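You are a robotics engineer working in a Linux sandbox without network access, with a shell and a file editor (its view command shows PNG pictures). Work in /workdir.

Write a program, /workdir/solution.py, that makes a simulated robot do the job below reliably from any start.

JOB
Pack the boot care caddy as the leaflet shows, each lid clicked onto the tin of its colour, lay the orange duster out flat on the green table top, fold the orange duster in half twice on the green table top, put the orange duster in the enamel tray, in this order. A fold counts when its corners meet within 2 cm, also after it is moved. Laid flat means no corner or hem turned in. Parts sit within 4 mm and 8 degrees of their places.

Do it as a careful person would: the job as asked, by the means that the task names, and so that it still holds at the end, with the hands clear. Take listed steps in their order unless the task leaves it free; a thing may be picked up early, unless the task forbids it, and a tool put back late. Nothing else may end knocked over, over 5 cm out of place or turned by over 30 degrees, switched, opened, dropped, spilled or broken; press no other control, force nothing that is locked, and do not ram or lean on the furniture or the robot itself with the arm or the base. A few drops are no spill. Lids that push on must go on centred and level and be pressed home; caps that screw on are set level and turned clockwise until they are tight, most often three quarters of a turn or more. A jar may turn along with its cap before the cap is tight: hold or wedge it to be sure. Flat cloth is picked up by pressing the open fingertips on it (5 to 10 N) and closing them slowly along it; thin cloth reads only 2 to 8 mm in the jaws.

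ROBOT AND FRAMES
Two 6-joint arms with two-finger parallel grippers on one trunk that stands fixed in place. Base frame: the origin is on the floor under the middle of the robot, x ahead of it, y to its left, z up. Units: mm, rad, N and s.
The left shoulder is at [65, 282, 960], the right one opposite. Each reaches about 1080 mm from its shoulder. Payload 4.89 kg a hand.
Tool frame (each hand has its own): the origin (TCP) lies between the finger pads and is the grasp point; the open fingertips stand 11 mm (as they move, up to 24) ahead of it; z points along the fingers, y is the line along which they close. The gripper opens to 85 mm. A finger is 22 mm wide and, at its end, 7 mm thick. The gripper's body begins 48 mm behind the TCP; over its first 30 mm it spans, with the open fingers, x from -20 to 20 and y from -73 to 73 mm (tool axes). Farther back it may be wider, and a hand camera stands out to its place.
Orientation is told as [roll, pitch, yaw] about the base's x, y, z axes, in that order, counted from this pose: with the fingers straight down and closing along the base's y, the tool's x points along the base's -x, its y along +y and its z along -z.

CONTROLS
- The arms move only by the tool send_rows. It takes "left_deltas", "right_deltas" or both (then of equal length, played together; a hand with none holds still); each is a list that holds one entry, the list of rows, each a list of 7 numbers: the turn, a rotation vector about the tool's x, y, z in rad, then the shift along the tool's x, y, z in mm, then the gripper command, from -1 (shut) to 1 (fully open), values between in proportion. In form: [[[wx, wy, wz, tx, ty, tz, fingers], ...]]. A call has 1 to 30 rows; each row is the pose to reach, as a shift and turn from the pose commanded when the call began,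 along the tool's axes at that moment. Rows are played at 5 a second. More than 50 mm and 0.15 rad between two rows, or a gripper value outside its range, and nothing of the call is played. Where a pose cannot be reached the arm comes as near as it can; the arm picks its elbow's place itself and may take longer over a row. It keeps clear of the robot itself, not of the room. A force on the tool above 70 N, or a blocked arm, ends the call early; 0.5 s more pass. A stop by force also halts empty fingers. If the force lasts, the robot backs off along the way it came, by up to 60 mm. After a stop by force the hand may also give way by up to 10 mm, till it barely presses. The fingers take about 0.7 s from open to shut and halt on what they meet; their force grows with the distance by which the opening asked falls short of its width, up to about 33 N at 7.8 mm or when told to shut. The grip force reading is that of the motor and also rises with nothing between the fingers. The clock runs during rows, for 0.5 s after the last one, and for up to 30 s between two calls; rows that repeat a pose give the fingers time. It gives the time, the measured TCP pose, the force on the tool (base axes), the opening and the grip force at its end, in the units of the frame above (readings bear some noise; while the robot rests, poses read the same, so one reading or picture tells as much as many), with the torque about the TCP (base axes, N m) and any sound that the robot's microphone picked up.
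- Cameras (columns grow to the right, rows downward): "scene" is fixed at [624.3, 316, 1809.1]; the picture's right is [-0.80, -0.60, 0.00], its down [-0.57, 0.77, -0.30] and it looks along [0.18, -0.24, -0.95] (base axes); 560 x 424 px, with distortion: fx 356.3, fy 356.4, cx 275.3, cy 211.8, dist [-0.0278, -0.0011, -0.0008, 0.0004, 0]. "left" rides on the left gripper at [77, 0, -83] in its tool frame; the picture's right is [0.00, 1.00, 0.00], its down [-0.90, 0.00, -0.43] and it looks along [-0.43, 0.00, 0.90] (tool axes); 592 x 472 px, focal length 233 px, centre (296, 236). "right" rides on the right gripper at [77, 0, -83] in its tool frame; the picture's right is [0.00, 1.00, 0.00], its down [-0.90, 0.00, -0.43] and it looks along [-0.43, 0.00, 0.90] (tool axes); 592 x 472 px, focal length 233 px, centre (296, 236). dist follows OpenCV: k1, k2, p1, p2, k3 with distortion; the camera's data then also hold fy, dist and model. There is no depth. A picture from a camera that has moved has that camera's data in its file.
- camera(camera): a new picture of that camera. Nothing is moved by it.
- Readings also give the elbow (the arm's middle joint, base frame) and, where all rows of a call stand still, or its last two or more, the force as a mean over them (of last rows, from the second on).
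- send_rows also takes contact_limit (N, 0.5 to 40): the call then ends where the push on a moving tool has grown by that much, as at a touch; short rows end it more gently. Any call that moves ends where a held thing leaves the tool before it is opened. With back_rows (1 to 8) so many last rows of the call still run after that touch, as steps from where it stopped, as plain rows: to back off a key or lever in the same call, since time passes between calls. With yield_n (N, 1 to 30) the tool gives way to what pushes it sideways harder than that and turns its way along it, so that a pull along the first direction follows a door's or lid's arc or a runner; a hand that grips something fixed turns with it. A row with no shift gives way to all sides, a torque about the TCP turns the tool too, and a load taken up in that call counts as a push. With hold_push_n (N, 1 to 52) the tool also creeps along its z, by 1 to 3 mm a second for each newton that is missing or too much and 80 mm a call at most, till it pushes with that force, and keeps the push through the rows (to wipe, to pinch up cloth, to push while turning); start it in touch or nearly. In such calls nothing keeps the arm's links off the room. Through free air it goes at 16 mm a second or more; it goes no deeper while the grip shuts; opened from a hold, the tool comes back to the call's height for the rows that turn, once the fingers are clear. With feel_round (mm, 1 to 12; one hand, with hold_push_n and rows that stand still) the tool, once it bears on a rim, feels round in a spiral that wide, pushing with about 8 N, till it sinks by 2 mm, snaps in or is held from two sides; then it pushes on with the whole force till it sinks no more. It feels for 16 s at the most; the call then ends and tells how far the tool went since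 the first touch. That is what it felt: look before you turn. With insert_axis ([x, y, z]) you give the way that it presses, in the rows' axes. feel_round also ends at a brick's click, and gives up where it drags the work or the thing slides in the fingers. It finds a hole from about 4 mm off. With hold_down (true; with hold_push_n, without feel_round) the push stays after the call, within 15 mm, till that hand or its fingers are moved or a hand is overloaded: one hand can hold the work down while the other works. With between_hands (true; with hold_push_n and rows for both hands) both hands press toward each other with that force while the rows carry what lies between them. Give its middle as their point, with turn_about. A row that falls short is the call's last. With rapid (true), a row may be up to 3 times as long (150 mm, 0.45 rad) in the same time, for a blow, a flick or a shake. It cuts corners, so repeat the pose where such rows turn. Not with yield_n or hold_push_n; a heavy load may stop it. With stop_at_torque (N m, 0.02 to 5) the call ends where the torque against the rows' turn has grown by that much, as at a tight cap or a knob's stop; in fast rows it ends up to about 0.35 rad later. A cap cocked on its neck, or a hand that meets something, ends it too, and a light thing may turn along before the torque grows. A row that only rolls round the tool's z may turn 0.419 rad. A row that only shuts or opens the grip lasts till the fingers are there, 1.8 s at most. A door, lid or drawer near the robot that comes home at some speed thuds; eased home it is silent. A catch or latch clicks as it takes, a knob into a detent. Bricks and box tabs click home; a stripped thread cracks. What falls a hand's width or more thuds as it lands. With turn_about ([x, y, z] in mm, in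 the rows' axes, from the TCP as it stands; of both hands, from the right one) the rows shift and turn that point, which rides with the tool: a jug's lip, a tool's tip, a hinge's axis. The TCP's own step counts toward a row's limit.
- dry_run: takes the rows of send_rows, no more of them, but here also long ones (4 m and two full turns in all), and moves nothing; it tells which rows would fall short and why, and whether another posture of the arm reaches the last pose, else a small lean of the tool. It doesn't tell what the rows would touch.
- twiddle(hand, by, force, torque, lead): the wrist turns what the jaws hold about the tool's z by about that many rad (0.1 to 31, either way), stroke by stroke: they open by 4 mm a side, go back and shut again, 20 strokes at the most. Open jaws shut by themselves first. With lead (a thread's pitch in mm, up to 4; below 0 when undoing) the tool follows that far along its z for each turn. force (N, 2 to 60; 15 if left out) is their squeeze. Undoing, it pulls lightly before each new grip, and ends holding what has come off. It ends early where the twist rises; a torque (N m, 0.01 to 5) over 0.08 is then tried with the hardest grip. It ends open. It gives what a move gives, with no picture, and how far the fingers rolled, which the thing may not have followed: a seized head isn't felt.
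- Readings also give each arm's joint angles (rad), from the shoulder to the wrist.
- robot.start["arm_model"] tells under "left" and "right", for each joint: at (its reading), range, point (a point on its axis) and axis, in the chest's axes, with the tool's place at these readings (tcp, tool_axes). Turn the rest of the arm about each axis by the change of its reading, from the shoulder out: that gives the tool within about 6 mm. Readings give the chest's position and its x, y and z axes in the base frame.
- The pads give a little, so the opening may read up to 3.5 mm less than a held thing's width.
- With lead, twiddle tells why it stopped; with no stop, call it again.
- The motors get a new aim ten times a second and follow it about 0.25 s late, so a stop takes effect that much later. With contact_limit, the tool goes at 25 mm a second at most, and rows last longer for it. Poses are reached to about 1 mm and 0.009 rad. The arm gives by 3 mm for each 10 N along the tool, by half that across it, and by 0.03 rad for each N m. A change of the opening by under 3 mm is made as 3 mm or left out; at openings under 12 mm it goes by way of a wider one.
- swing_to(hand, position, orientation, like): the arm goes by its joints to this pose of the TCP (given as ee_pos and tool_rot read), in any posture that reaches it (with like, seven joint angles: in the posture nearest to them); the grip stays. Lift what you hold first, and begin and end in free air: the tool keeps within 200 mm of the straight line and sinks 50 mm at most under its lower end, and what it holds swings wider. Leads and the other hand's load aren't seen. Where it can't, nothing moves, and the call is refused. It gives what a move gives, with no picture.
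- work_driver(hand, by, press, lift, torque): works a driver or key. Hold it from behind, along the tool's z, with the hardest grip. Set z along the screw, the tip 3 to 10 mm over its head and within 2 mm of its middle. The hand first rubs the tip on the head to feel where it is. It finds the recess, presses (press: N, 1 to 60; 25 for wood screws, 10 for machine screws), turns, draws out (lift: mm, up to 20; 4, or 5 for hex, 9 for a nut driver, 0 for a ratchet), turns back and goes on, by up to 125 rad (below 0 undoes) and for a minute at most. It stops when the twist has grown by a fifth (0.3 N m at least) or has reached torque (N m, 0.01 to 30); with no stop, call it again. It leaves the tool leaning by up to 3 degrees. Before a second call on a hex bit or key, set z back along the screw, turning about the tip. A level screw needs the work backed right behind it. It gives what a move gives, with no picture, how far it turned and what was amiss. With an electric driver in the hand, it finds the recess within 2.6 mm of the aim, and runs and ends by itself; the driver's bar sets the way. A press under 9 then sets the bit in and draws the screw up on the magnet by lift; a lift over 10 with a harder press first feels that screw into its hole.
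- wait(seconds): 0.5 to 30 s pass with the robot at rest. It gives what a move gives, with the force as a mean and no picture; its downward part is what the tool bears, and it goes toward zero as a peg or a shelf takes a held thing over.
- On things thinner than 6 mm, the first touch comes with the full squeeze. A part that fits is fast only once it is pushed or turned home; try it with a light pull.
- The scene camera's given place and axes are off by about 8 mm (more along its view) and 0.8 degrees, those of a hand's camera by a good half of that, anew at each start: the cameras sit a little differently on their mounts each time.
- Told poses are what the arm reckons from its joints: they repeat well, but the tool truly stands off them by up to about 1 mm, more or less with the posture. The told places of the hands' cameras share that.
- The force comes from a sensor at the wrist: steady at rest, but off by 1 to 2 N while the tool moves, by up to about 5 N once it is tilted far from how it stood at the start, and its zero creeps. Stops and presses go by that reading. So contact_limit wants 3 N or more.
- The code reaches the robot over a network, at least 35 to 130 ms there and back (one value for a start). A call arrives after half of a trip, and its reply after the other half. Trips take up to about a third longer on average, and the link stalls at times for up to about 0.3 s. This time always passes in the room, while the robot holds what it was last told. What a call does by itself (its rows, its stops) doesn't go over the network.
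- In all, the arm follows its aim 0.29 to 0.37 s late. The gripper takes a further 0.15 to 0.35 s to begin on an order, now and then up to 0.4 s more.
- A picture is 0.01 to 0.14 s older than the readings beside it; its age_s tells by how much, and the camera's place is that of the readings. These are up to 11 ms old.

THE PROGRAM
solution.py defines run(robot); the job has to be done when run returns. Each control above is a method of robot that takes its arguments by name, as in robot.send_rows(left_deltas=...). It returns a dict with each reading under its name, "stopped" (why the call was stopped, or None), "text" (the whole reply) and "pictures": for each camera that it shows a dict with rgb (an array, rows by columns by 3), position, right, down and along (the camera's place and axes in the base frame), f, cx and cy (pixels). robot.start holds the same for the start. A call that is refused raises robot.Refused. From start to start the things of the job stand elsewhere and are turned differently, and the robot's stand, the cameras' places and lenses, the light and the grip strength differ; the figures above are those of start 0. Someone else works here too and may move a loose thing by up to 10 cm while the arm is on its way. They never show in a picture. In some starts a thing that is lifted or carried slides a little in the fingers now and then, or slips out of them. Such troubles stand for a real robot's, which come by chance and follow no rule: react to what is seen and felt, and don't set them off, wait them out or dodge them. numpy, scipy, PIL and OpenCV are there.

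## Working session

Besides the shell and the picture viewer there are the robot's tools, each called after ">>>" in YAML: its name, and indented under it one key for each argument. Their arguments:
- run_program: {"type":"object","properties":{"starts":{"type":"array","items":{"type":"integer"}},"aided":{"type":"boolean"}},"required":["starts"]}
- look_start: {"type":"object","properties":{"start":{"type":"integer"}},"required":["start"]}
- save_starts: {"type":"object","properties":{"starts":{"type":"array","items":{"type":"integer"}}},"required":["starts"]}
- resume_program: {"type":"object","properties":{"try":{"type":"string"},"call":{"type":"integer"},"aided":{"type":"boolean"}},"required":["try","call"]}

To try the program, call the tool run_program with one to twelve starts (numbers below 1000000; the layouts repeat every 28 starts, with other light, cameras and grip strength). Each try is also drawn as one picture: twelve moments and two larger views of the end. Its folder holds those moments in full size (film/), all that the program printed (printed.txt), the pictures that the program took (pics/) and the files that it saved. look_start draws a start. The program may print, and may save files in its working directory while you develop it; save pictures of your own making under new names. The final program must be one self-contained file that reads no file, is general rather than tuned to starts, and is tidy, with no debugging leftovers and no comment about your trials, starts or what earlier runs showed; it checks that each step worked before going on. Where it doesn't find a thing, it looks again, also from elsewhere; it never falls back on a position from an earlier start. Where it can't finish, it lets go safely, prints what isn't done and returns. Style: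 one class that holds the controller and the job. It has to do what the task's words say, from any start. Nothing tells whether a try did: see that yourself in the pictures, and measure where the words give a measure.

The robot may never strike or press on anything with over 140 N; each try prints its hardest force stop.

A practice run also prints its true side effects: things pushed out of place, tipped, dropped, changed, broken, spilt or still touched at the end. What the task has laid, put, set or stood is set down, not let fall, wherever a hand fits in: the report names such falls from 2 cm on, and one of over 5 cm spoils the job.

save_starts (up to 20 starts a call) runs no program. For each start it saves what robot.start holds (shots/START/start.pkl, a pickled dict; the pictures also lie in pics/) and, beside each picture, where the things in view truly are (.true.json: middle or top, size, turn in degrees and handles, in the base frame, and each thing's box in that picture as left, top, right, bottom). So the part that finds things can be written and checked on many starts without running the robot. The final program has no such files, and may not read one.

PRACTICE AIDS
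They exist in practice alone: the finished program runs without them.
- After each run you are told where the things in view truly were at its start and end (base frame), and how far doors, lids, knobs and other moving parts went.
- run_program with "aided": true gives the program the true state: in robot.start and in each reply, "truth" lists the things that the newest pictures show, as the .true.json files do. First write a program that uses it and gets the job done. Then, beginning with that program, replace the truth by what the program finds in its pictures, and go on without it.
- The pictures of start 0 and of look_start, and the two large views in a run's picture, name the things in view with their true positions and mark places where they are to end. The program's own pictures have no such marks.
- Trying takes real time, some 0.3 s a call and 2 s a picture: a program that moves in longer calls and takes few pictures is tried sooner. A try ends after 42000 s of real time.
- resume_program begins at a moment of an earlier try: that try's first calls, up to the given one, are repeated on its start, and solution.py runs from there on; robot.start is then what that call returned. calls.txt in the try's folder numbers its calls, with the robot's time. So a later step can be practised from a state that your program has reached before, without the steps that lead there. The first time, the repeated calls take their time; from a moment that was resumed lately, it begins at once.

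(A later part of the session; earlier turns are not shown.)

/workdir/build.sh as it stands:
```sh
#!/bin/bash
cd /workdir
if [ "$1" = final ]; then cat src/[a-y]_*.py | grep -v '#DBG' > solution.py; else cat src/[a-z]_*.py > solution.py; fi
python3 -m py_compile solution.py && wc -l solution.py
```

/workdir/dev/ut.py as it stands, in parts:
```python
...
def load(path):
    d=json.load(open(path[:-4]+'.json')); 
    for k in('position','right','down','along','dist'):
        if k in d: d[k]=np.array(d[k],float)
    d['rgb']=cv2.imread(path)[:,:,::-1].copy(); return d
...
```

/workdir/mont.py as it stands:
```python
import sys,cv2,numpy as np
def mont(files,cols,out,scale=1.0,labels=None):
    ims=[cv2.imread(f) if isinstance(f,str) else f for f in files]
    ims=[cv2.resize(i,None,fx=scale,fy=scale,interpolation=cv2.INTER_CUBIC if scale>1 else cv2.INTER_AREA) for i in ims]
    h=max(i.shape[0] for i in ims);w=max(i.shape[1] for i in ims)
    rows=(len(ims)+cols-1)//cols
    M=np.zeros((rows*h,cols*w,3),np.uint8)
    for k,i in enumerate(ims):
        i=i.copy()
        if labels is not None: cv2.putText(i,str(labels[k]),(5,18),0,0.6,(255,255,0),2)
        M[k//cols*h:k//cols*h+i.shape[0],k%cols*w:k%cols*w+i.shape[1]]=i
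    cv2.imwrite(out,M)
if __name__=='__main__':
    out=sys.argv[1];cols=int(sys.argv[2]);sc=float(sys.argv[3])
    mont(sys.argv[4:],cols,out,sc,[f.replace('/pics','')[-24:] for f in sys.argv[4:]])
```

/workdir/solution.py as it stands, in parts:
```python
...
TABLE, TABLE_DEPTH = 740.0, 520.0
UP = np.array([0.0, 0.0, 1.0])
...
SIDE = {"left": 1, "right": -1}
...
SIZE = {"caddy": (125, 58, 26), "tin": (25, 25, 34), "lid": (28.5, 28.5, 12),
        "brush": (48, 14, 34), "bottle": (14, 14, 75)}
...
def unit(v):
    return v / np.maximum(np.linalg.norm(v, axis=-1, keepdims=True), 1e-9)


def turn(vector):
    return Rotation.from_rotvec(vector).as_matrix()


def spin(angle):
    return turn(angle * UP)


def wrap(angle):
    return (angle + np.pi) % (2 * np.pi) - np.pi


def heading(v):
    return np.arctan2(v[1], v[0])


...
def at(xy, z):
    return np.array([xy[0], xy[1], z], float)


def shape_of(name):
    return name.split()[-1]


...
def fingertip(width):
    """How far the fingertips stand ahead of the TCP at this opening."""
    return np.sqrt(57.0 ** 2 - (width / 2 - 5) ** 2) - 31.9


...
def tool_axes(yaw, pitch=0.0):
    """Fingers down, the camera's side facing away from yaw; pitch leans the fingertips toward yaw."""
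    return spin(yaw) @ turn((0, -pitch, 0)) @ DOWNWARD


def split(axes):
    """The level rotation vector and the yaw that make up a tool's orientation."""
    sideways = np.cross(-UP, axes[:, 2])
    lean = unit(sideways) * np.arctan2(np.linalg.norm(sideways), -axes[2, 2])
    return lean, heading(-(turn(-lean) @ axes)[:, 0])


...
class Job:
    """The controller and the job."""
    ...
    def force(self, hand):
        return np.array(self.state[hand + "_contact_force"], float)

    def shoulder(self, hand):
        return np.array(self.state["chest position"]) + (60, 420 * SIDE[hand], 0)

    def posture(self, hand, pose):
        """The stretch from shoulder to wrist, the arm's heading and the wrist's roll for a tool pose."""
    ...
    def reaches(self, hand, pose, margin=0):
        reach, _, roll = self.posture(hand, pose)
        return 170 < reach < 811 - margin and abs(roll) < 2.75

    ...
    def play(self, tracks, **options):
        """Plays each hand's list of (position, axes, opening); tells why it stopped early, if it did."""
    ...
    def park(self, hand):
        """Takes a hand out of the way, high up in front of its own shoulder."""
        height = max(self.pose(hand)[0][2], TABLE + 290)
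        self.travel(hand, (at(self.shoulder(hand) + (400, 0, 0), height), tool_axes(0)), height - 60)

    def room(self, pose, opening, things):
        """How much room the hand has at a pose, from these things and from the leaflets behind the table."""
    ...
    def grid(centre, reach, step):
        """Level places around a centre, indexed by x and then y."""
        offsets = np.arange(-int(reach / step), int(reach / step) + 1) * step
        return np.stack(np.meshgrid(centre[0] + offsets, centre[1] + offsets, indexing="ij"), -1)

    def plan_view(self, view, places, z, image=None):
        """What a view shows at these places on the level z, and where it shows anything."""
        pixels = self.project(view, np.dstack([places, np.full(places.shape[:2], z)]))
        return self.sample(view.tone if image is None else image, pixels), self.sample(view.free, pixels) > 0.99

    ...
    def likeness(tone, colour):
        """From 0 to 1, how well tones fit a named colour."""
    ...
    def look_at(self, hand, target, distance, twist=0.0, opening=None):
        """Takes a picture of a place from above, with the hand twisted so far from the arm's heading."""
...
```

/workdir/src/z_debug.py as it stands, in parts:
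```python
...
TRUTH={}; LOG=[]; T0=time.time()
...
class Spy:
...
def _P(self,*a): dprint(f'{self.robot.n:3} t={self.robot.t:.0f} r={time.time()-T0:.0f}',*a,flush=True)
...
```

View /workdir/v/a.png

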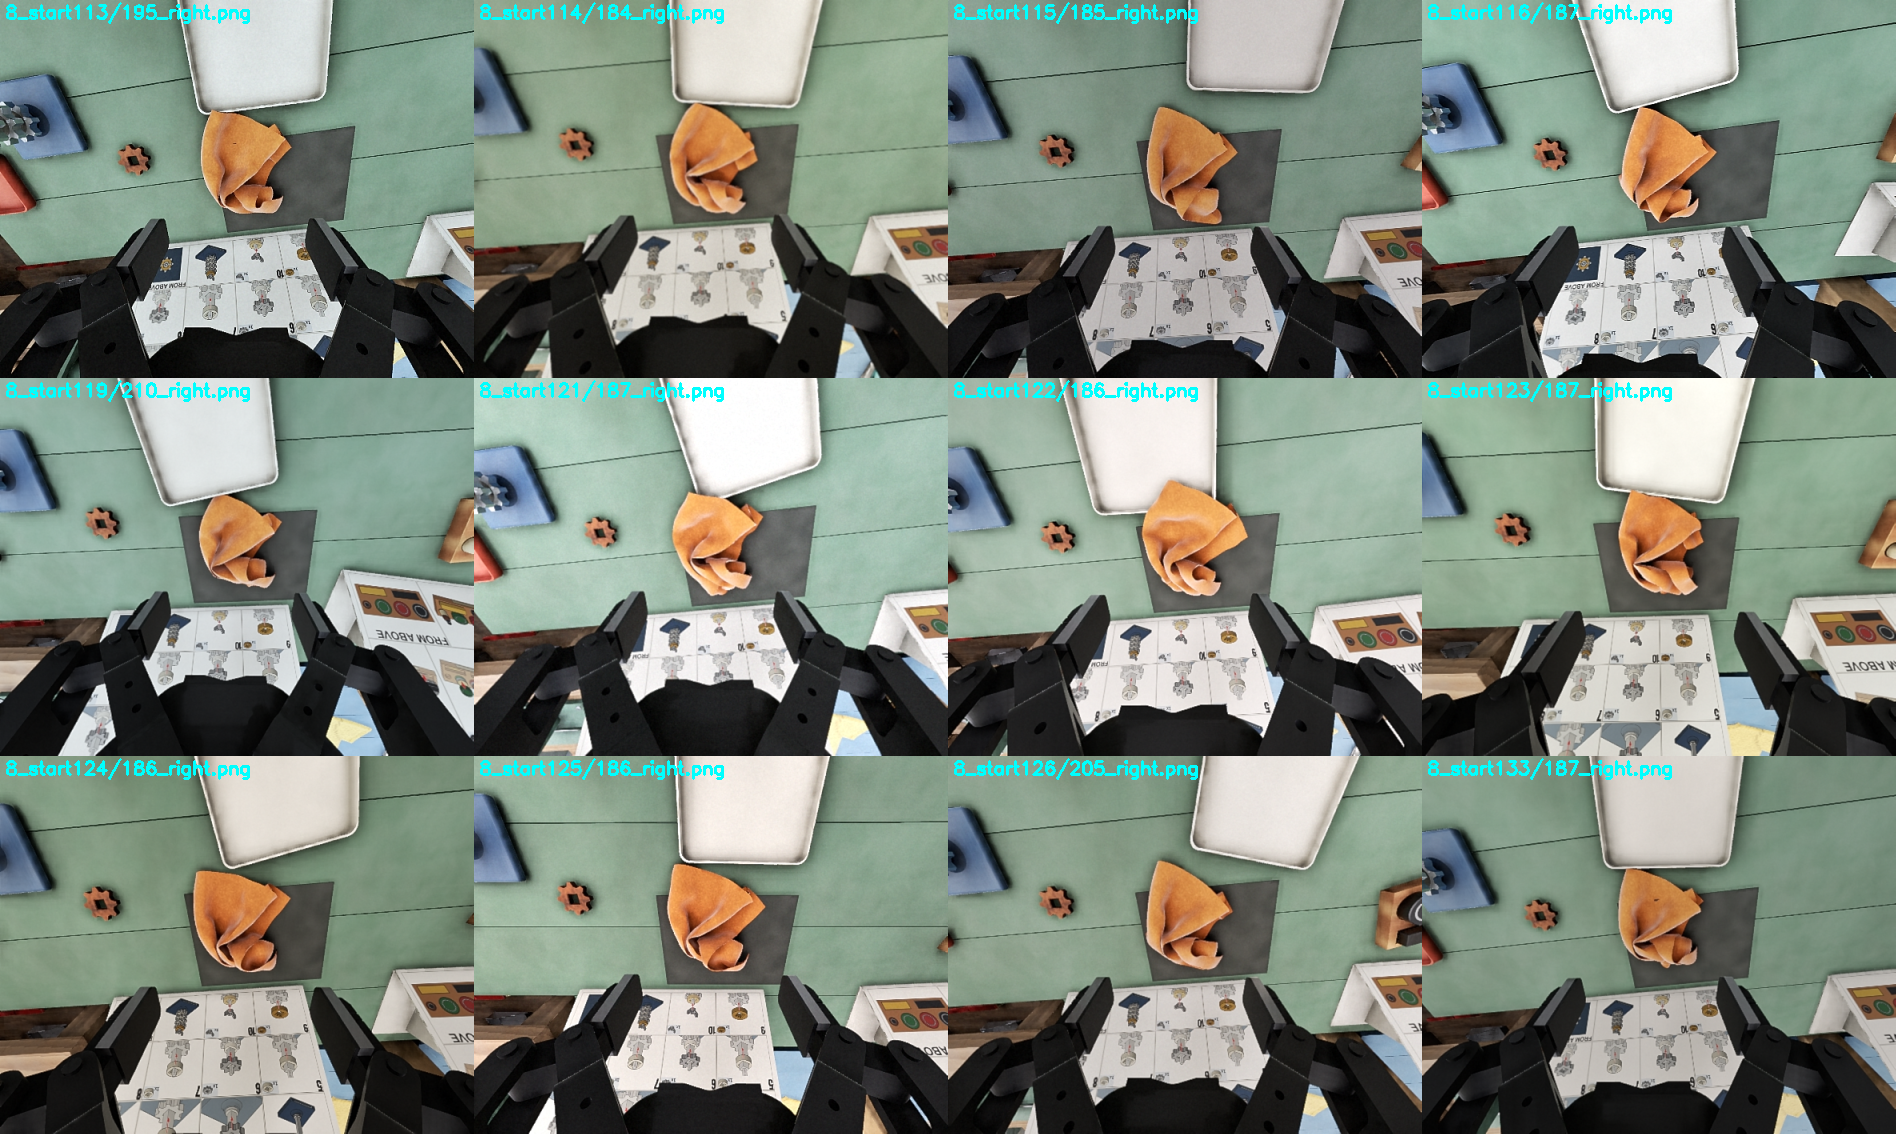

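```bash
cd /workdir; sed -n '/SITS red tin/,/SITS green tin/p' runs/008_start126/dbg.txt | cut -c1-230; for s in 122 116 121; do echo == $s; sed -n '/TOOK green tin/,/SITS green tin/p' runs/008_start$s/dbg.txt | cut -c1-200|grep -v stopped; done; echo; sed -n '1,/SITS black tin/p' runs/008_start125/dbg.txt | cut -c1-200;  for n in 'black tin' 'green tin' 'red lid' 'black brush' 'yellow brush' 'oil bottle'; do grep -h "SITS $n" runs/008_start*/dbg.txt | sed 's/.*SITS//' | awk '{e=e" "$4; s=s" "$6; sh=sh" "$8; c=c" "$10} END{print $1,$2,"\n e",e,"\n s",s,"\n shown",sh,"\n col",c}'; done
```

```text
 41 t=78 r=198  SITS red tin e 0.20 s 1.00 shown 1.00 col 1.00 d [-1.3  0.2  0. ] err [ 1.  -0.1  0. ] yaw 0.0 tilt 0.0/0 @41
 46 t=86 r=214 TOOK green tin pitch 0 hold [ 0.   0.  39.5] room 55.4 5.0 roll 0.0 w 50.0 err [-0.2  0.8  0. ] yaw 0.0 tilt 0.0/0 @46
   [47 t=87.5] stopped in row 4 (left hand): the held thing left the tool; the commanded pose is now the measured one
 60 t=105 r=245 TOOK green tin pitch 0 hold [ 0.   0.  39.5] room 54.3 5.0 roll 0.0 w 50.0 err [-0.2  0.6  0. ] yaw 0.0 tilt 0.0/0 @60
 62 t=108 r=251  inhand green tin e 0.36 s 0.99 d [ 0.8 -0.4 -0. ] 0.0 | e 0.13 s 1.00 d [-0.4 -0.4  0.5] -1.3 | exp err [ 0.4 -0.1 -0.4] yaw 0.0 tilt 0.3/1 @62
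 62 t=108 r=251  caddy ('sup 0.97 shown 0.48', 'err [ 0.2 -0.4  0. ] yaw -0.2 tilt 0.0/0 @62')
 65 t=112 r=259 touch green tin [ 0.4  0.1 -0.6] F [-0.3  0.   3.2] w 50.0
 69 t=116 r=267  caddy ('sup 0.99 shown 0.72', 'err [ 0. -0.  0.] yaw -0.2 tilt 0.0/0 @69')
 69 t=116 r=267  SITS green tin e 0.32 s 1.00 shown 1.00 col 1.00 d [0.4 0.1 0. ] err [-0.5 -0.1  0. ] yaw 0.0 tilt 0.0/0 @69
== 122
 42 t=77 r=177 TOOK green tin pitch 10 hold [-2.7  0.  41.1] room 43.9 4.5 roll 0.0 w 49.6 err [-1.5  0.4  0. ] yaw 0.0 tilt 0.0/0 @42
 44 t=80 r=185  inhand green tin e 0.79 s 0.44 d [ 0.8 -0.2 -0.1] 0.0 | e 0.45 s 0.62 d [ 1.  -0.3 -1.5] -0.8 | exp err [-0.6  1.4 -0.1] yaw 0.0 tilt 0.3/1 @44
 44 t=80 r=185  caddy ('sup 0.95 shown 0.66', 'err [-1.3  0.4  0. ] yaw 0.6 tilt 0.0/0 @44')
 47 t=84 r=196 touch green tin [-0.3  0.1 12.6] F [ 0.   0.  -1.3] w 49.6
   [48 t=101.7] the left tool went since the first touch: [-2.9, -5.9, -0.5]
 48 t=102 r=261 felt green tin [-2.8 -5.8  0.6] F [ 5.5 -1.1  7. ] w 49.6
 49 t=103 r=265 touch green tin [-3.6 -5.2  0.7] F [4.1 0.  0.9] w 49.6
 53 t=107 r=274  caddy ('sup 0.94 shown 0.64', 'err [-1.3  0.7  0. ] yaw -0.2 tilt 0.0/0 @53')
 53 t=107 r=274  SITS green tin e 0.23 s 1.00 shown 1.00 col 1.00 d [-1.4  0.5  0. ] err [-0.1  0.6  0. ] yaw 0.0 tilt 0.0/0 @53
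== 116
 42 t=80 r=179 TOOK green tin pitch 0 hold [ 0.   0.  39.5] room 35.5 5.0 roll 0.0 w 50.0 err [-1.2  0.   0. ] yaw 0.0 tilt 0.0/0 @42
 44 t=83 r=184  inhand green tin e 0.27 s 0.99 d [1.  0.4 0. ] 0.0 | e 0.20 s 1.00 d [0.2 0.3 0.4] -0.8 | exp err [-0.7  0.2  0.3] yaw 0.0 tilt 0.2/0 @44
 44 t=83 r=184  caddy ('sup 0.98 shown 0.52', 'err [-0.2  0.5  0. ] yaw 0.1 tilt 0.0/0 @44')
 47 t=87 r=193 touch green tin [-0.3 -0.5 12.6] F [ 0.5 -0.7 -0.3] w 50.0
 48 t=90 r=202 felt green tin [-1.5  0.   0.4] F [ 0.7 -0.4  1.8] w 50.0
 49 t=91 r=206 touch green tin [-1.5  0.   0.4] F [ 0.5 -0.4  1.5] w 50.0
 53 t=96 r=214  caddy ('sup 0.89 shown 0.75', 'err [-0.4  0.5  0. ] yaw -0.0 tilt 0.0/0 @53')
 53 t=96 r=214  SITS green tin e 0.21 s 1.00 shown 1.00 col 1.00 d [-0.7  0.   0. ] err [-0.   0.6  0. ] yaw 0.0 tilt 0.0/0 @53
== 121
 42 t=79 r=181 TOOK green tin pitch 10 hold [-2.7  0.  41.1] room 85.2 5.0 roll 0.0 w 50.1 err [ 0.4 -0.3  0. ] yaw 0.0 tilt 0.0/0 @42
 44 t=82 r=190  inhand green tin e 0.73 s 0.49 d [ 0.9 -0.4 -0.2] 0.0 | e 0.53 s 0.66 d [ 0.6 -0.4 -1. ] -1.1 | exp err [-0.5  0.3 -0.4] yaw 0.0 tilt 0.4/0 @44
 44 t=82 r=190  caddy ('sup 0.99 shown 0.60', 'err [-0.1 -0.5  0. ] yaw 0.6 tilt 0.0/0 @44')
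 47 t=86 r=198 touch green tin [-0.4  0.1 12.2] F [ 0.5  0.4 -0.8] w 50.1
 48 t=90 r=207 felt green tin [ 0.9 -0.1  1. ] F [-0.1  0.2  1.1] w 50.1
 49 t=91 r=210 touch green tin [ 1.1 -0.2  1. ] F [0.  0.4 0.8] w 50.1
 53 t=96 r=217  caddy ('sup 0.96 shown 0.57', 'err [-0.2 -0.5  0. ] yaw 0.0 tilt 0.0/0 @53')
 53 t=96 r=217  SITS green tin e 0.40 s 1.00 shown 1.00 col 1.00 d [-1.1  0.5  0. ] err [ 0.5 -0.3  0. ] yaw 0.0 tilt 0.0/0 @53

  9 t=17 r=67 mount {'left': array([-0.3,  0.2, -1.8, -5.7, -9.1, -3.1])} (array([100.,  -0.,   0.]), array([-505.,  585.]), array([ 890., 1105.]))
     wooden caddy err [0.  0.3 0. ] yaw 0.4 tilt 0.0/0 @9
     black tin err [ 0.5 -0.1  0. ] yaw 0.0 tilt 0.0/0 @9
     red tin err [ 0.5 -0.   0. ] yaw 0.0 tilt 0.0/0 @9
     green tin err [-0.3 -1.7  0. ] yaw 0.0 tilt 0.0/0 @9
     black lid err [-0.4  0.2  0. ] yaw 0.0 tilt 0.0/0 @9
     red lid err [-0.3  0.6  0. ] yaw 0.0 tilt 0.0/0 @9
     green lid err [0.7 0.5 0. ] yaw 0.0 tilt 0.0/0 @9
     black brush err [-1.8 -0.8  0. ] yaw 0.2 tilt 0.0/0 @9
     yellow brush err [ 0.1 -1.   0. ] yaw -0.4 tilt 0.0/0 @9
     oil bottle err [-0.2 -0.3  0.5] yaw 0.0 tilt 0.0/0 @9
 14 t=36 r=93 TOOK black tin pitch 0 hold [ 0.   0.  39.5] room 14.6 5.0 roll 0.0 w 50.0 err [-0.7 -0.6  0. ] yaw 0.0 tilt 0.0/0 @14
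 16 t=39 r=99  inhand black tin e 0.14 s 1.00 d [1.1 0.  0. ] 0.0 | e 0.15 s 1.00 d [-0.   0.   0.9] -0.8 | exp err [-0.5 -0.4  0.5] yaw 0.0 tilt 0.2/0 @16
 16 t=39 r=100  caddy ('sup 0.99 shown 0.65', 'err [ 0.2 -0.2  0. ] yaw 0.4 tilt 0.0/0 @16')
   [19 t=42.6] stopped in row 1 (left hand): the force on the tool changed by as much as was asked; the commanded pose now lies on the row's line, as far along as the tool got
 19 t=43 r=106 touch black tin [-0.3  0.4 11.8] F [ 0.1 -0.2 -1.2] w 49.5
   [20 t=60.7] the left tool went since the first touch: [4.8, -2.8, -3.5]
 20 t=61 r=155 felt black tin [ 5.2 -2.7 -2.5] F [0.7 4.5 7.6] w 49.5
 21 t=62 r=158 touch black tin [ 5.  -3.2 -2.5] F [-0.5  3.7  7.9] w 49.5
 25 t=66 r=167  caddy ('sup 0.94 shown 0.89', 'err [ 0.8 -0.3  0. ] yaw 0.3 tilt 0.0/0 @25')
 25 t=66 r=167  SITS black tin e 0.18 s 0.99 shown 1.00 col 1.00 d [-0.2 -1.2  0. ] err [0.7 0.6 0. ] yaw 0.0 tilt 0.0/0 @25
black tin 
 e  0.29 0.29 0.28 0.29 0.26 0.23 0.31 0.19 0.22 0.18 0.20 0.17 
 s  0.96 0.99 1.00 0.99 0.99 0.97 0.98 0.99 1.00 0.99 1.00 1.00 
 shown  1.00 1.00 1.00 1.00 1.00 1.00 1.00 1.00 1.00 1.00 1.00 1.00 
 col  1.00 1.00 1.00 1.00 1.00 1.00 1.00 1.00 1.00 1.00 1.00 1.00
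green tin 
 e  0.28 0.14 0.29 0.21 0.23 0.40 0.23 0.24 0.29 0.29 0.32 0.28 
 s  1.00 1.00 0.96 1.00 0.99 1.00 1.00 0.99 1.00 0.99 1.00 0.98 
 shown  1.00 1.00 1.00 1.00 1.00 1.00 1.00 1.00 1.00 1.00 1.00 1.00 
 col  1.00 1.00 1.00 1.00 1.00 1.00 1.00 1.00 1.00 1.00 1.00 1.00
red lid 
 e  0.21 0.25 0.25 0.25 0.24 0.31 0.22 0.20 0.24 0.23 0.16 0.22 
 s  1.00 1.00 1.00 1.00 1.00 1.00 1.00 1.00 1.00 1.00 1.00 1.00 
 shown  1.00 1.00 1.00 1.00 1.00 1.00 1.00 1.00 1.00 1.00 1.00 1.00 
 col  1.00 1.00 1.00 1.00 1.00 1.00 1.00 1.00 1.00 1.00 1.00 1.00
black brush 
 e  0.32 0.38 0.58 0.39 0.58 0.40 0.56 0.43 0.32 0.60 0.47 0.50 
 s  0.93 0.93 0.79 0.89 0.82 0.90 0.88 0.99 0.99 0.84 0.82 0.93 
 shown  1.00 1.00 1.00 1.00 1.00 1.00 1.00 1.00 1.00 1.00 1.00 1.00 
 col  1.00 1.00 1.00 1.00 1.00 1.00 1.00 1.00 1.00 1.00 1.00 1.00
yellow brush 
 e  0.12 0.23 0.22 0.17 0.14 0.23 0.18 0.14 0.28 0.24 0.24 0.32 
 s  1.00 1.00 0.96 0.96 1.00 1.00 0.99 1.00 0.99 0.99 0.95 1.00 
 shown  1.00 1.00 1.00 1.00 1.00 1.00 1.00 1.00 1.00 1.00 1.00 1.00 
 col  1.00 1.00 1.00 1.00 1.00 1.00 1.00 1.00 1.00 1.00 1.00 1.00
oil bottle 
 e  0.63 0.85 0.81 0.75 0.72 0.58 0.67 0.61 0.64 0.74 0.71 0.59 
 s  0.76 0.61 0.66 0.67 0.77 0.80 0.76 0.83 0.76 0.70 0.74 0.87 
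 shown  1.00 1.00 1.00 1.00 1.00 1.00 1.00 1.00 1.00 1.00 1.00 1.00 
 col  1.00 1.00 1.00 1.00 1.00 1.00 1.00 1.00 1.00 1.00 1.00 1.00
```

```bash
cd /workdir; tail -4 runs/008_start113/calls.txt | cut -c1-200; cat > src/f_cloth.py <<'E'
    # ---------------------------------------------------------------- seeing the duster

    def silhouette(self, view, centre, level=2.0):
        """The outline of the duster as a view shows it, counter-clockwise, with a point every millimetre."""
        places = self.grid(centre, 340, 1)
        tone, shown = self.plan_view(view, places, TABLE + level)
        orange = (shown & (self.likeness(tone, "orange") > 0.5)).astype(np.uint8)
        for name, (position, axes) in self.things.items():
            half_x, half_y, height = SIZE[shape_of(name)]
            box = position + np.array(list(itertools.product(
                (-half_x - 4, half_x + 4), (-half_y - 4, half_y + 4), (0, height + 3)))) @ axes.T
            shadow = view.eye + (box - view.eye) * (TABLE + level - view.eye[2]) / (box - view.eye)[:, 2:]
            cv2.fillConvexPoly(orange, cv2.convexHull((shadow[:, 1::-1] - places[0, 0, ::-1]).astype(np.int32)), 0)
        contours, _ = cv2.findContours(cv2.medianBlur(orange, 3), cv2.RETR_EXTERNAL, cv2.CHAIN_APPROX_NONE)
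        contour = max(contours, key=cv2.contourArea, default=None)
        if contour is None or cv2.contourArea(contour) < 6000:
            return None
        contour = contour[:, 0, ::-1]
        cut = ndimage.binary_dilation(np.pad(~shown[1:-1, 1:-1], 1, constant_values=True), iterations=3)
        rim = ndimage.gaussian_filter1d(places[0, 0] + contour, 1.5, axis=0, mode="wrap")
        area = cv2.contourArea(rim.astype(np.float32), oriented=True)
        rim = np.concatenate([rim, rim[:1]])[::int(np.sign(area))]
        walked = np.concatenate([[0], np.cumsum(np.linalg.norm(np.diff(rim, axis=0), axis=1))])
        rim = np.stack([np.interp(np.arange(int(walked[-1])), walked, rim[:, k]) for k in (0, 1)], 1)
        moments = cv2.moments(rim.astype(np.float32))
        return SimpleNamespace(rim=rim, area=abs(area), cut=cut[tuple(contour.T)].sum() > 8, view=view,
                               centre=np.array([moments["m10"], moments["m01"]]) / moments["m00"])

    def see_duster(self, hand, centre, distance=360):
        """Looks at the duster from above until all of it is in the picture."""
        for _ in range(3):
            seen = self.silhouette(self.look_at(hand, at(centre, TABLE), distance, opening=85), centre)
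            self.dbg_cloth(seen)  #DBG
            if seen is None or not seen.cut:
                break
            centre, distance = seen.centre, distance + 30
        return seen

    @staticmethod
    def corner(rim, index):
        """The tip of the outline near a point of it, and the directions of the edges after and before."""
        lines = []
        for way in (1, -1):
            points = rim[(index + way * np.arange(8, 45)) % len(rim)]
            direction = np.linalg.svd(points - points.mean(0))[2][0]
            lines.append((points.mean(0), direction * np.sign(direction @ (points[-1] - points[0]))))
        (first, after), (second, before) = lines
        tip = first + after * np.linalg.lstsq(np.stack([after, -before], 1), second - first, rcond=None)[0][0]
        return SimpleNamespace(tip=tip if np.linalg.norm(tip - rim[index]) < 5 else rim[index], index=index,
                               after=after, before=before, inward=unit(after + before),
                               angle=(heading(before) - heading(after)) % (2 * np.pi))

    # ---------------------------------------------------------------- handling cloth

    def tip(self, hand):
        position, axes = self.pose(hand)
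        return position + fingertip(self.width(hand)) * axes[:, 2]

    def leaned(self, hand, tip, axes):
        """The tool's pose with its shut fingertips at a place, leaning outward as far as the arm needs."""
        outward = unit((tip - self.shoulder(hand)) * (1, 1, 0))
        for lean in np.radians(np.arange(0, 60, 0.5)):
            tool = turn(lean * np.cross(outward, UP)) @ axes
            pose = tip - fingertip(0) * tool[:, 2], tool
            if self.posture(hand, pose)[0] < 806:
                break
        return pose

    def sweep(self, *stations, step=35.0, opening=None, settle=0, **options):
        """Leads the fingertips of one hand or both through stations: {hand: (place, yaw, lean)}."""
        now = {}
        for hand in stations[0]:
            lean, yaw = split(self.pose(hand)[1])
            roll = self.posture(hand, self.pose(hand))[2]
            place, goal = stations[0][hand][:2]
            likely = roll - self.posture(hand, (place, tool_axes(goal)))[2]
            now[hand] = self.pose(hand)[0] + fingertip(0) * self.pose(hand)[1][:, 2], goal - likely - wrap(
                goal - yaw - likely), lean
        dense = {hand: [] for hand in now}
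        for start, goal in zip((now,) + stations, stations):
            for hand, share in itertools.product(now, np.linspace(0, 1, 80)):
                tip, yaw, lean = (a + share * (b - a) for a, b in zip(start[hand], goal[hand]))
                dense[hand].append(self.leaned(hand, tip, turn(lean) @ tool_axes(yaw)))
        effort = np.max([[max(np.linalg.norm(b[0] - a[0]) / step, np.linalg.norm(b[1] - a[1]) / 0.16)
                          for a, b in zip(poses, poses[1:])] for poses in dense.values()], 0).cumsum()
        picks = 1 + np.searchsorted(effort, np.linspace(0, effort[-1], int(effort[-1]) + 2)[1:] - 1e-9)
        picks = np.concatenate([picks, np.full(settle, picks[-1])])
        return self.play({hand: [(*poses[pick], self.opening[hand] if opening is None else float(opening))
                                 for pick in picks] for hand, poses in dense.items()}, **options)

    def pinch_axes(self, hand, spot, inward, swing, partner):
        """How a hand should stand to pinch at a spot along a direction and turn by swing afterwards."""
        best = None
        for flip, pitch in itertools.product((-1, 1), np.radians(np.arange(-35, 36, 5))):
            yaw = heading(inward) + flip * np.pi / 2
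            axes = tool_axes(yaw, pitch)
            pose = spot - fingertip(0) * axes[:, 2], axes
            rolls = [self.posture(hand, (pose[0], tool_axes(yaw + share * swing)))[2] for share in (0, 0.5, 1)]
            if self.reaches(hand, pose, 6) and max(np.abs(rolls)) < 2.6 and np.ptp(rolls) < abs(swing) + 0.1:
                cost = 40 * abs(pitch) + abs(rolls[1]) - 5 * min(self.room(pose, 40, self.things) - 8, 0)
                if partner is not None:
                    cost += 6 * max(axes[:2, 0] @ unit(partner - spot)[:2], 0)
                if best is None or cost < best[0]:
                    best = cost, yaw, split(axes)[0]
        return best and best[1:]

    def pinch(self, spots, swing=0.0, opening=34.0, force=7.0, clear=25.0):
        """Pinches cloth with one hand or both. A spot is the place of the inner finger, which stays
        where it is, and the direction in which the outer finger comes toward it."""
        stance = {}
        for hand, (place, inward) in spots.items():
            partner = next((at(spot[0], TABLE) for other, spot in spots.items() if other != hand), None)
            axes = self.pinch_axes(hand, at(place, TABLE), inward, swing, partner)
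            if axes is None:
                return None
            stance[hand] = at(place - opening / 2 * inward, TABLE), *axes

        def above(height):
            return {hand: (tip + height * UP, yaw, lean) for hand, (tip, yaw, lean) in stance.items()}

        self.sweep(above(130), above(clear), step=45, opening=opening, settle=1)
        self.sweep(above(7), step=15, contact_limit=6 if clear > 30 else None) if clear > 30 else self.sweep(above(7), step=15)
        self.play({hand: [(*self.pose(hand), opening)] * 4 for hand in spots}, hold_push_n=force)
        self.dbg2('pressed')  #DBG
        widths = [*np.arange(opening, 2.5, -4.0)[1:], 0, 0, 0]
        self.play({hand: [(self.pose(hand)[0] + at(inward, 0) * (opening - width) / 2, self.pose(hand)[1], width)
                          for width in widths] for hand, (_, inward) in spots.items()}, hold_push_n=force)
        self.dbg2('pinched')  #DBG
        return {hand: yaw for hand, (_, yaw, _) in stance.items()}

    def let_go(self, hands, opening=30.0, away=(0, 0)):
        self.play({hand: [(*self.pose(hand), opening)] * 3 for hand in hands})
        self.play({hand: [(self.pose(hand)[0] + at(away, 0) * min(rise / 30, 1) + rise * UP, self.pose(hand)[1], opening)
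                          for rise in (10, 25, 50, 85, 125)] for hand in hands})

E
cat >> src/z_debug.py <<'E'
import base64
def DT():
    d=TRUTH.get('orange duster',{}); return np.array(d.get('own_corners',np.zeros((4,3))),float)
def dbg2(self,tag):
    _P(self,tag,*[f'{h} tip {self.tip(h)} F {self.force(h)} w {self.width(h)} |' for h in SIDE if self.opening[h]<60])
def dbg_cloth(self,seen):
    d=TRUTH.get('orange duster',{})
    _P(self,'CLOTH',seen and f'area {seen.area:.0f} centre {seen.centre} cut {seen.cut}','open',d.get('lies_open'),'top',d.get('top_z'),DT().astype(int).tolist(),'@',d.get('call'))
Job.dbg2=dbg2; Job.dbg_cloth=dbg_cloth
def run(robot):
    try:
        j=Job(Spy(robot))
        if robot.start['time_s']>1:
            e=pickle.loads(base64.b64decode(STATE))
            j.mount=e['mount']; j.things=e['things']; j.packed=e['packed']; j.table=e['table']; j.table_colour=e['colour']; j.calibrated=set(j.mount)
            for h in SIDE: j.opening[h]=0. if j.width(h)<12 else j.width(h)
            experiment(j)
        else: j.run()
    except Exception: print(traceback.format_exc())
E
cat > dev/res.sh <<'E'
#!/bin/bash
# res.sh RUN EXPFILE : solution for a resumed try
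cd /workdir; ./build.sh >/dev/null
python3 - "$1" >> solution.py <<'P'
import sys,pickle,base64
e=pickle.load(open(f'/workdir/runs/{sys.argv[1]}/log.pkl','rb'))[-1]
print('STATE=',repr(base64.b64encode(pickle.dumps({k:e[k] for k in('mount','things','packed','table','colour')})).decode()))
P
cat $2 >> solution.py; python3 -m py_compile solution.py
E
chmod +x dev/res.sh
cat > dev/x1.py <<'E'
Z=np.zeros(3)
def look(j,c):
    j.park('right'); return j.see_duster('left',np.array(c,float))
def extreme(j,s,d): return j.corner(s.rim,int(np.argmax(s.rim@np.array(d,float))))
def spread(j,spots,H,xf,ym,drag=40):
    a,b=spots['right'][0],spots['left'][0]; swing=wrap(np.pi/2-heading(b-a))
    y=j.pinch(spots,swing)
    if y is None: j.P('no stance'); return
    tips={h:j.tip(h) for h in SIDE}; half=np.linalg.norm((tips['left']-tips['right'])[:2])/2; mid=(tips['left']+tips['right'])/2
    a0=heading(tips['left']-tips['right']); sw=wrap(np.pi/2-a0)
    def st(x,yy,z,share=1.): return {h:(at((x,yy),TABLE+z)+SIDE[h]*half*spin(a0+share*sw)[:,0],y[h]+share*sw,Z) for h in SIDE}
    xt=xf+H+drag
    j.sweep(st(*mid[:2],H+40,0),*[st(mid[0]+s*(xt-mid[0]),mid[1]+s*(ym-mid[1]),H+40,s) for s in(.25,.5,.75,1)],settle=3); j.dbg2('hang')
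    j.look('scene'); j.dbg_cloth(None)
    j.sweep(st(xt,ym,H+5),st(xt-60,ym,H-30),st(xf+25,ym,25),st(xf,ym,10),step=22,settle=1); j.dbg2('laid')
    j.let_go(SIDE)
def experiment(j):
    j.park('left')
    y=j.pinch({'right':(np.array([885.,-365]),np.array([0,1.]))},opening=40,clear=80)['right']
    def st(x,yy,z): return {'right':(at((x,yy),TABLE+z),y,Z)}
    j.sweep(st(860,-370,200),st(740,-200,330),settle=3); j.look('scene'); j.dbg_cloth(None)
    j.sweep(st(720,-170,250),st(690,100,50),st(680,200,12),step=25); j.let_go(['right'])
    s=look(j,(700,60)); C=extreme(j,s,(0,-1)); Pp=extreme(j,s,(0,1))
    j.P('C',C,'P',Pp)
    u=unit(Pp.tip-C.tip)
    spread(j,{'right':(C.tip+44*C.inward,C.inward),'left':(Pp.tip-46*u,-u)},200,640,60)
    s=look(j,(720,60)); C=extreme(j,s,(-.3,-1)); A=extreme(j,s,(1,0))
    j.P('C',C,'A',A,np.linalg.norm(C.tip-A.tip))
    spread(j,{'right':(C.tip+44*C.inward,C.inward),'left':(A.tip+44*A.inward,A.inward)},225,645,30)
    s=look(j,(730,30))
E
dev/res.sh 008_start113 dev/x1.py
```

```text
162 267.0 s camera
163 270.2 s send_rows
164 270.3 s camera
165 273.1 s send_rows
```

>>> resume_program:
  try: "008_start113"
  call: 165
  aided: true

```text
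start 113: the program ran to its end; ended at 370 s after 39 calls; force stops 0; side effects: none; picture: runs/009_start113/film.png
truly, at the start (base frame, mm): boot care caddy middle [957.0, 293.0, 753.0], turned -122.0 degrees; black polish tin middle [697.0, 294.0, 757.0], turned -1.0 degrees; red polish tin middle [669.0, 92.0, 757.0], turned -62.0 degrees; green polish tin middle [748.0, 166.0, 757.0], turned -89.0 degrees; black shoe brush middle [810.0, 232.0, 757.0], turned -88.0 degrees; yellow shoe brush middle [769.0, 386.0, 757.0], turned -92.0 degrees; leather oil bottle middle [864.0, 10.0, 777.0], turned 19.0 degrees; black tin lid middle [677.0, 193.0, 746.0], turned -95.0 degrees; red tin lid middle [643.0, 383.0, 746.0], turned -79.0 degrees; green tin lid middle [763.0, -64.0, 746.0], turned -130.0 degrees; orange duster middle [938.0, -393.0, 763.0], its own corners [[994.0, -317.0, 747.0], [1004.0, -378.0, 753.0], [832.0, -404.0, 741.0], [897.0, -298.0, 745.0]], 27% lying open; green table top top [850.0, -260.0, 740.0], turned -90.0 degrees; tray top [727.0, -347.0, 744.0], turned -91.0 degrees; enamel tray middle [727.0, -347.0, 752.0], turned -91.0 degrees
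truly, at the end (base frame, mm): boot care caddy middle [958.0, 293.0, 753.0], turned -122.0 degrees; black polish tin middle [1024.0, 359.0, 769.0], turned 9.0 degrees; green polish tin middle [953.0, 243.0, 769.0], turned -80.0 degrees; black shoe brush middle [960.0, 363.0, 769.0], turned 58.0 degrees; yellow shoe brush middle [895.0, 259.0, 769.0], turned -122.0 degrees; leather oil bottle middle [921.0, 193.0, 789.0], turned 78.0 degrees; black tin lid middle [1024.0, 359.0, 783.0], turned -72.0 degrees; red tin lid middle [989.0, 302.0, 783.0], turned -81.0 degrees; green tin lid middle [953.0, 243.0, 783.0], turned -96.0 degrees; orange duster middle [710.0, 142.0, 752.0], its own corners [[830.0, 118.0, 741.0], [808.0, 84.0, 743.0], [697.0, 169.0, 743.0], [739.0, 181.0, 742.0]], 31% lying open; green table top top [850.0, -260.0, 740.0], turned -90.0 degrees; tray top [657.0, -15.0, 744.0], turned 76.0 degrees; enamel tray middle [657.0, -15.0, 752.0], turned 76.0 degrees
```

```bash
cd /workdir; cat runs/009_start113/dbg.txt | cut -c1-260; ls runs/009_start113/pics | grep png
```

```text
  4 t=283 r=599 pressed right tip [ 885.  -384.8  744.7] F [ 0.2 -0.5  2.8] w 40.0 |
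  5 t=286 r=618 pinched right tip [ 885.1 -368.3  745.2] F [ 0.7 -5.9  8.2] w 1.9 |
  7 t=291 r=650 CLOTH None open 0.13 top 1082.0 [[802, -163, 820], [817, -175, 829], [731, -148, 967], [796, -143, 933]] @ 7
 13 t=308 r=726 CLOTH area 25650 centre [739.4 102.5] cut False open 0.36 top 769.0 [[757, -4, 741], [763, -50, 741], [640, 119, 741], [731, 59, 741]] @ 13
 13 t=308 r=726 C namespace(tip=array([800. , -18.7]), index=253, after=array([0.7, 0.7]), before=array([-0.7,  0.7]), inward=array([-0.,  1.]), angle=np.float64(1.6099567449767966)) P namespace(tip=array([715.8, 212.1]), index=568, after=array([-0.9, -0.3]), 
 16 t=316 r=768 pressed left tip [726.5 182.8 741.7] F [-0.8 -0.7 11.4] w 34.4 | right tip [799.1   8.2 746.7] F [ 0.8 -1.5  5.8] w 39.2 |
 17 t=319 r=794 pinched left tip [732.4 168.1 742. ] F [-0.1  2.3  6.4] w 3.2 | right tip [798.9  25.8 745.9] F [ 0.3 -2.   4.1] w 31.2 |
 18 t=324 r=818 hang left tip [879.7 137.5 976.2] F [-0.3  0.6 -1.1] w 1.6 | right tip [880.3 -19.2 978.1] F [ 0.1  0.5 -0.1] w 31.2 |
 19 t=324 r=820 CLOTH None open 0.13 top 997.0 [[844, 120, 742], [813, 98, 754], [856, 190, 882], [864, 162, 811]] @ 19
 20 t=328 r=844 laid left tip [640.2 139.6 750.5] F [ 0.4  0.1 -0.8] w 1.6 | right tip [640.4 -16.9 750.9] F [ 0.5 -0.1  0. ] w 31.2 |
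 25 t=338 r=879 CLOTH area 26206 centre [709.9 148.2] cut False open 0.3 top 781.0 [[830, 118, 741], [819, 88, 744], [694, 166, 744], [740, 180, 742]] @ 25
 25 t=338 r=879 C namespace(tip=array([629.7,  96.3]), index=91, after=array([ 1. , -0.3]), before=array([-0.6,  0.8]), inward=array([0.5, 0.8]), angle=np.float64(2.4951953571047545)) A namespace(tip=array([845.7, 117.3]), index=346, after=array([-0.5,  0.9]),
 28 t=345 r=891 pressed left tip [816.8 119.8 848.6] F [ 0.1  0.1 -1. ] w 33.6 | right tip [634.2  90.3 858.7] F [ 0.1 -0.2  0. ] w 34.4 |
   [29 t=347.0] the left forearm leant on something, up to 77 N | hardest press of base, trunk or arm so far: 77 N | stops so far: 1 | stopped in row 6 (left hand): the arm was blocked (forearm on the other arm); the commanded pose is now the measured one
 29 t=347 r=893 pinched left tip [813.4 128.8 841.7] F [ 0.7  0.1 -1.1] w 10.4 | right tip [633.8  99.5 852.5] F [ 0.1  0.  -0.2] w 9.9 |
   [30 t=353.5] the left forearm leant on something, up to 6 N | hardest press of base, trunk or arm so far: 77 N | stops so far: 1
 30 t=354 r=903 hang left tip [ 909.8  120.9 1004.9] F [ 0.4  0.  -1. ] w 0.0 | right tip [ 910.1  -60.9 1005.2] F [-0.3  0.2 -0.3] w 0.0 |
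 31 t=354 r=904 CLOTH None open 0.3 top 781.0 [[830, 118, 741], [819, 88, 744], [694, 166, 744], [740, 180, 742]] @ 31
   [32 t=358.8] hardest press of base, trunk or arm so far: 77 N | stops so far: 1
 32 t=359 r=915 laid left tip [644.7 121.4 750.4] F [ 0.8  0.5 -0.3] w 0.0 | right tip [644.1 -60.3 750.7] F [ 0.7 -0.3 -0.5] w 0.0 |
   [33 t=360.8] hardest press of base, trunk or arm so far: 77 N | stops so far: 1
   [34 t=362.6] hardest press of base, trunk or arm so far: 77 N | stops so far: 1
   [35 t=365.8] hardest press of base, trunk or arm so far: 77 N | stops so far: 1
   [36 t=367.8] hardest press of base, trunk or arm so far: 77 N | stops so far: 1
 37 t=368 r=940 CLOTH area 26389 centre [708.7 147.9] cut True open 0.31 top 783.0 [[830, 118, 741], [808, 84, 743], [697, 169, 743], [739, 181, 742]] @ 37
   [38 t=369.8] hardest press of base, trunk or arm so far: 77 N | stops so far: 1
 39 t=370 r=942 CLOTH area 26720 centre [708.1 146.1] cut False open 0.31 top 783.0 [[830, 118, 741], [808, 84, 743], [697, 169, 743], [739, 181, 742]] @ 39
206_scene.png
213_left.png
219_scene.png
225_left.png
232_scene.png
238_left.png
240_left.png
```

View /workdir/runs/009_start113/film.png

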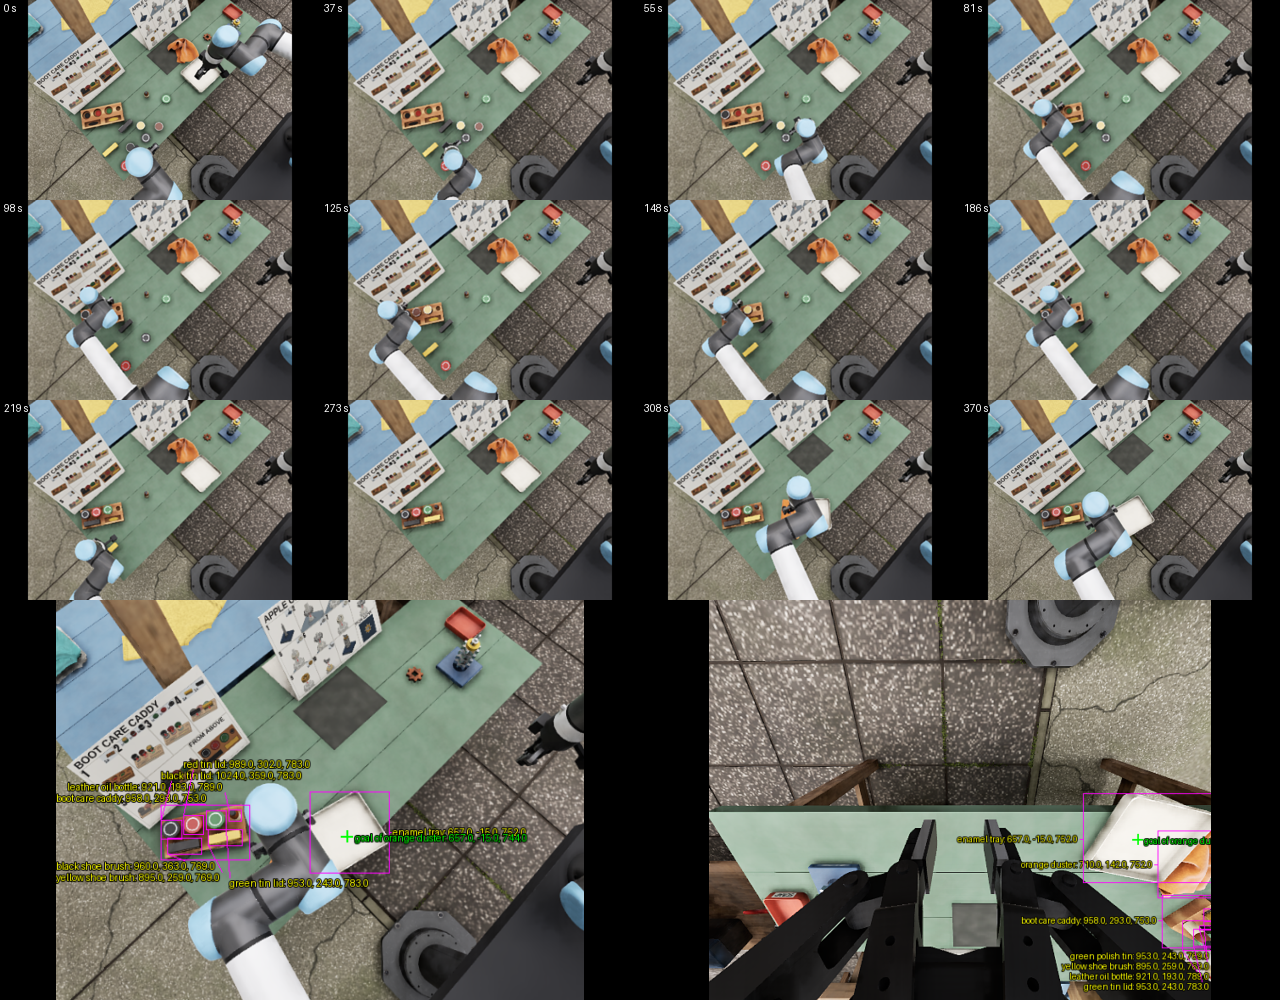

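```bash
cd /workdir; P=runs/009_start113/pics; python3 mont.py v/a.png 3 1 $P/206_scene.png $P/213_left.png $P/219_scene.png $P/225_left.png $P/232_scene.png $P/240_left.png; ls runs/009_start113/film; sed -n 164,182p runs/009_start113/calls.txt; cat dev/kin0.py | head -40; python3 -c "
import pickle
s=pickle.load(open('shots/0/start.pkl','rb'))
import pprint; pprint.pprint(s['arm_model'],width=200,compact=True)"
```

```text
00_0s.png
01_37s.png
02_55s.png
03_81s.png
04_98s.png
05_125s.png
06_148s.png
07_186s.png
08_219s.png
09_273s.png
10_308s.png
11_370s.png
164 270.3 s camera
165 273.1 s send_rows
166 274.1 s send_rows
167 277.5 s send_rows
168 281.3 s send_rows
169 282.9 s send_rows
170 286.0 s send_rows
171 290.9 s send_rows
172 291.1 s camera
173 297.2 s send_rows
174 299.2 s send_rows
175 301.0 s send_rows
176 305.2 s send_rows
177 308.4 s send_rows
178 308.5 s camera
179 312.6 s send_rows
180 314.0 s send_rows
181 316.5 s send_rows
182 319.3 s send_rows
import numpy as np,pickle,json,sys
sys.path.insert(0,'dev')
from xlib import *
def geom(m):
    P=np.array(m['point']);A=np.array(m['axis']);tcp=np.array(m['tcp']);T=np.array(m['tool_axes'])
    lat=A[1]; flat=lambda v:v-lat*(v@lat)
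    W=P[5]+A[5]*((tcp-P[5])@A[5])
    return dict(base=P[0],L1=np.linalg.norm(flat(P[3]-P[1])),L2=np.linalg.norm(flat(P[4]-P[3])),off=(W-P[0])@lat,d5=np.linalg.norm(flat(W-P[4])),d6=np.linalg.norm(tcp-W))
def ik(side,p,R):
    z=R[:,2]; W=p-242*z-np.array([60,420*side,960.])
    r2=W[0]**2+W[1]**2-133.5**2
    if r2<0: return None
    r=np.sqrt(r2); head=np.arctan2(W[1],W[0])+side*np.arctan2(133.5,r)
    er=np.array([np.cos(head),np.sin(head),0]);el=np.array([-er[1],er[0],0])
    a5=np.cross(z,el); n=np.linalg.norm(a5); a5/=n
    a=r-100*a5@er; b=W[2]-100*a5[2]
    return np.hypot(a,b),head,np.arctan2(np.cross(-a5,R[:,0])@z,-a5@R[:,0])
def truth(s):
    T={}
    for c in ['scene','left','right']:
        for t in json.load(open(f'shots/{s}/pics/000_{c}.true.json'))['things']: T[t['name']]=t
    return T
if __name__=='__main__':
    for s in(0,5,16):
        st=pickle.load(open(f'shots/{s}/start.pkl','rb'))
        for h in('left','right'): print(geom(st['arm_model'][h]), ik(1 if h=='left' else -1,np.array(st[h+'_ee_pos']),rpy2R(st[h+'_tool_rot'])),st[h+'_joint angles'])
    print(ik(1,np.array([699.3,249.7,1019.9]),rpy2R([0.004,-1.105,-1.571])),[-0.283, 0.447, 0.0, 1.564, 1.51, 0.538, -2.14])
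    for s in range(28):
        c=truth(s)['boot care caddy']; a=np.radians(c['yaw']); out=[]
        for lx,ly in[(-92,22),(-24,22),(44,22),(103,22),(-62,-35),(62,-35)]:
            p=np.array(c['centre'],float)+Rz(a)@[lx,ly,0]
            best=None
            for t in range(0,60,2):
                yaws=np.radians(np.arange(0,360,10)) if ly>0 else [a,a+np.pi]
                d=min(max(ik(1,p+[0,0,40+dz],toolR(y,np.radians(t)))[0] for dz in(0,45)) for y in yaws)
                if d<812: best=t;break
            if ly<0: out.append((best,int(ik(1,p+[0,0,85],toolR(0))[0]-812)))
            else: out.append(best)
        print(s,c['centre'][:2],c['yaw'],out)
{'left': {'at': [-0.03334, 0.15656, 0.00017, 1.70658, 1.86331, 1.57045, -0.03456],
          'axis': [[0.0, 0.0, -1.0], [-0.0334, 0.9994, 0.0], [0.0, 0.0, 0.0], [-0.0334, 0.9994, 0.0], [0.0334, -0.9994, 0.0], [0.9994, 0.0334, 0.0004], [-0.0004, 0.0003, 1.0]],
          'point': [[60.0, 420.0, 0.0], [64.6, 282.1, 0.0], [64.6, 282.1, 0.0], [126.4, 415.2, 419.8], [501.6, 427.8, 306.9], [505.8, 300.8, 306.9], [605.8, 304.1, 206.9]],
          'range': [[-2.96706, 2.96706], [-1.65806, 1.95477], [0.0, 0.0], [0.03491, 2.86234], [-1.15192, 4.76475], [-2.96706, 2.96706], [-3.05433, 3.05433]],
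          'slides': [False, False, False, False, False, False, False],
          'tcp': [605.9, 304.1, 64.9],
          'tool_axes': [[-1.0, 0.0011, -0.0004], [0.0011, 1.0, -0.0003], [0.0004, -0.0003, -1.0]]},
 'right': {'at': [0.1946, 0.13544, 0.0, 1.58319, 1.7202, 1.56992, 0.19443],
           'axis': [[0.0, 0.0, 1.0], [-0.1933, 0.9811, 0.0], [0.0, 0.0, 0.0], [-0.1933, 0.9811, 0.0], [0.1933, -0.9811, 0.0], [-0.9811, -0.1933, -0.0015], [0.0013, 0.0011, -1.0]],
           'point': [[60.0, -420.0, 0.0], [33.3, -284.6, 0.0], [33.3, -284.6, 0.0], [115.0, -402.0, 421.1], [495.4, -327.1, 363.3], [470.8, -202.5, 363.3], [569.1, -183.0, 263.5]],
           'range': [[-2.96706, 2.96706], [-1.65806, 1.95477], [0.0, 0.0], [0.03491, 2.86234], [-1.15192, 4.76475], [-2.96706, 2.96706], [-3.05433, 3.05433]],
           'slides': [False, False, False, False, False, False, False],
           'tcp': [569.3, -182.9, 121.5],
           'tool_axes': [[-1.0, 0.0, -0.0013], [0.0, 1.0, 0.0011], [0.0013, 0.0011, -1.0]]}}
```

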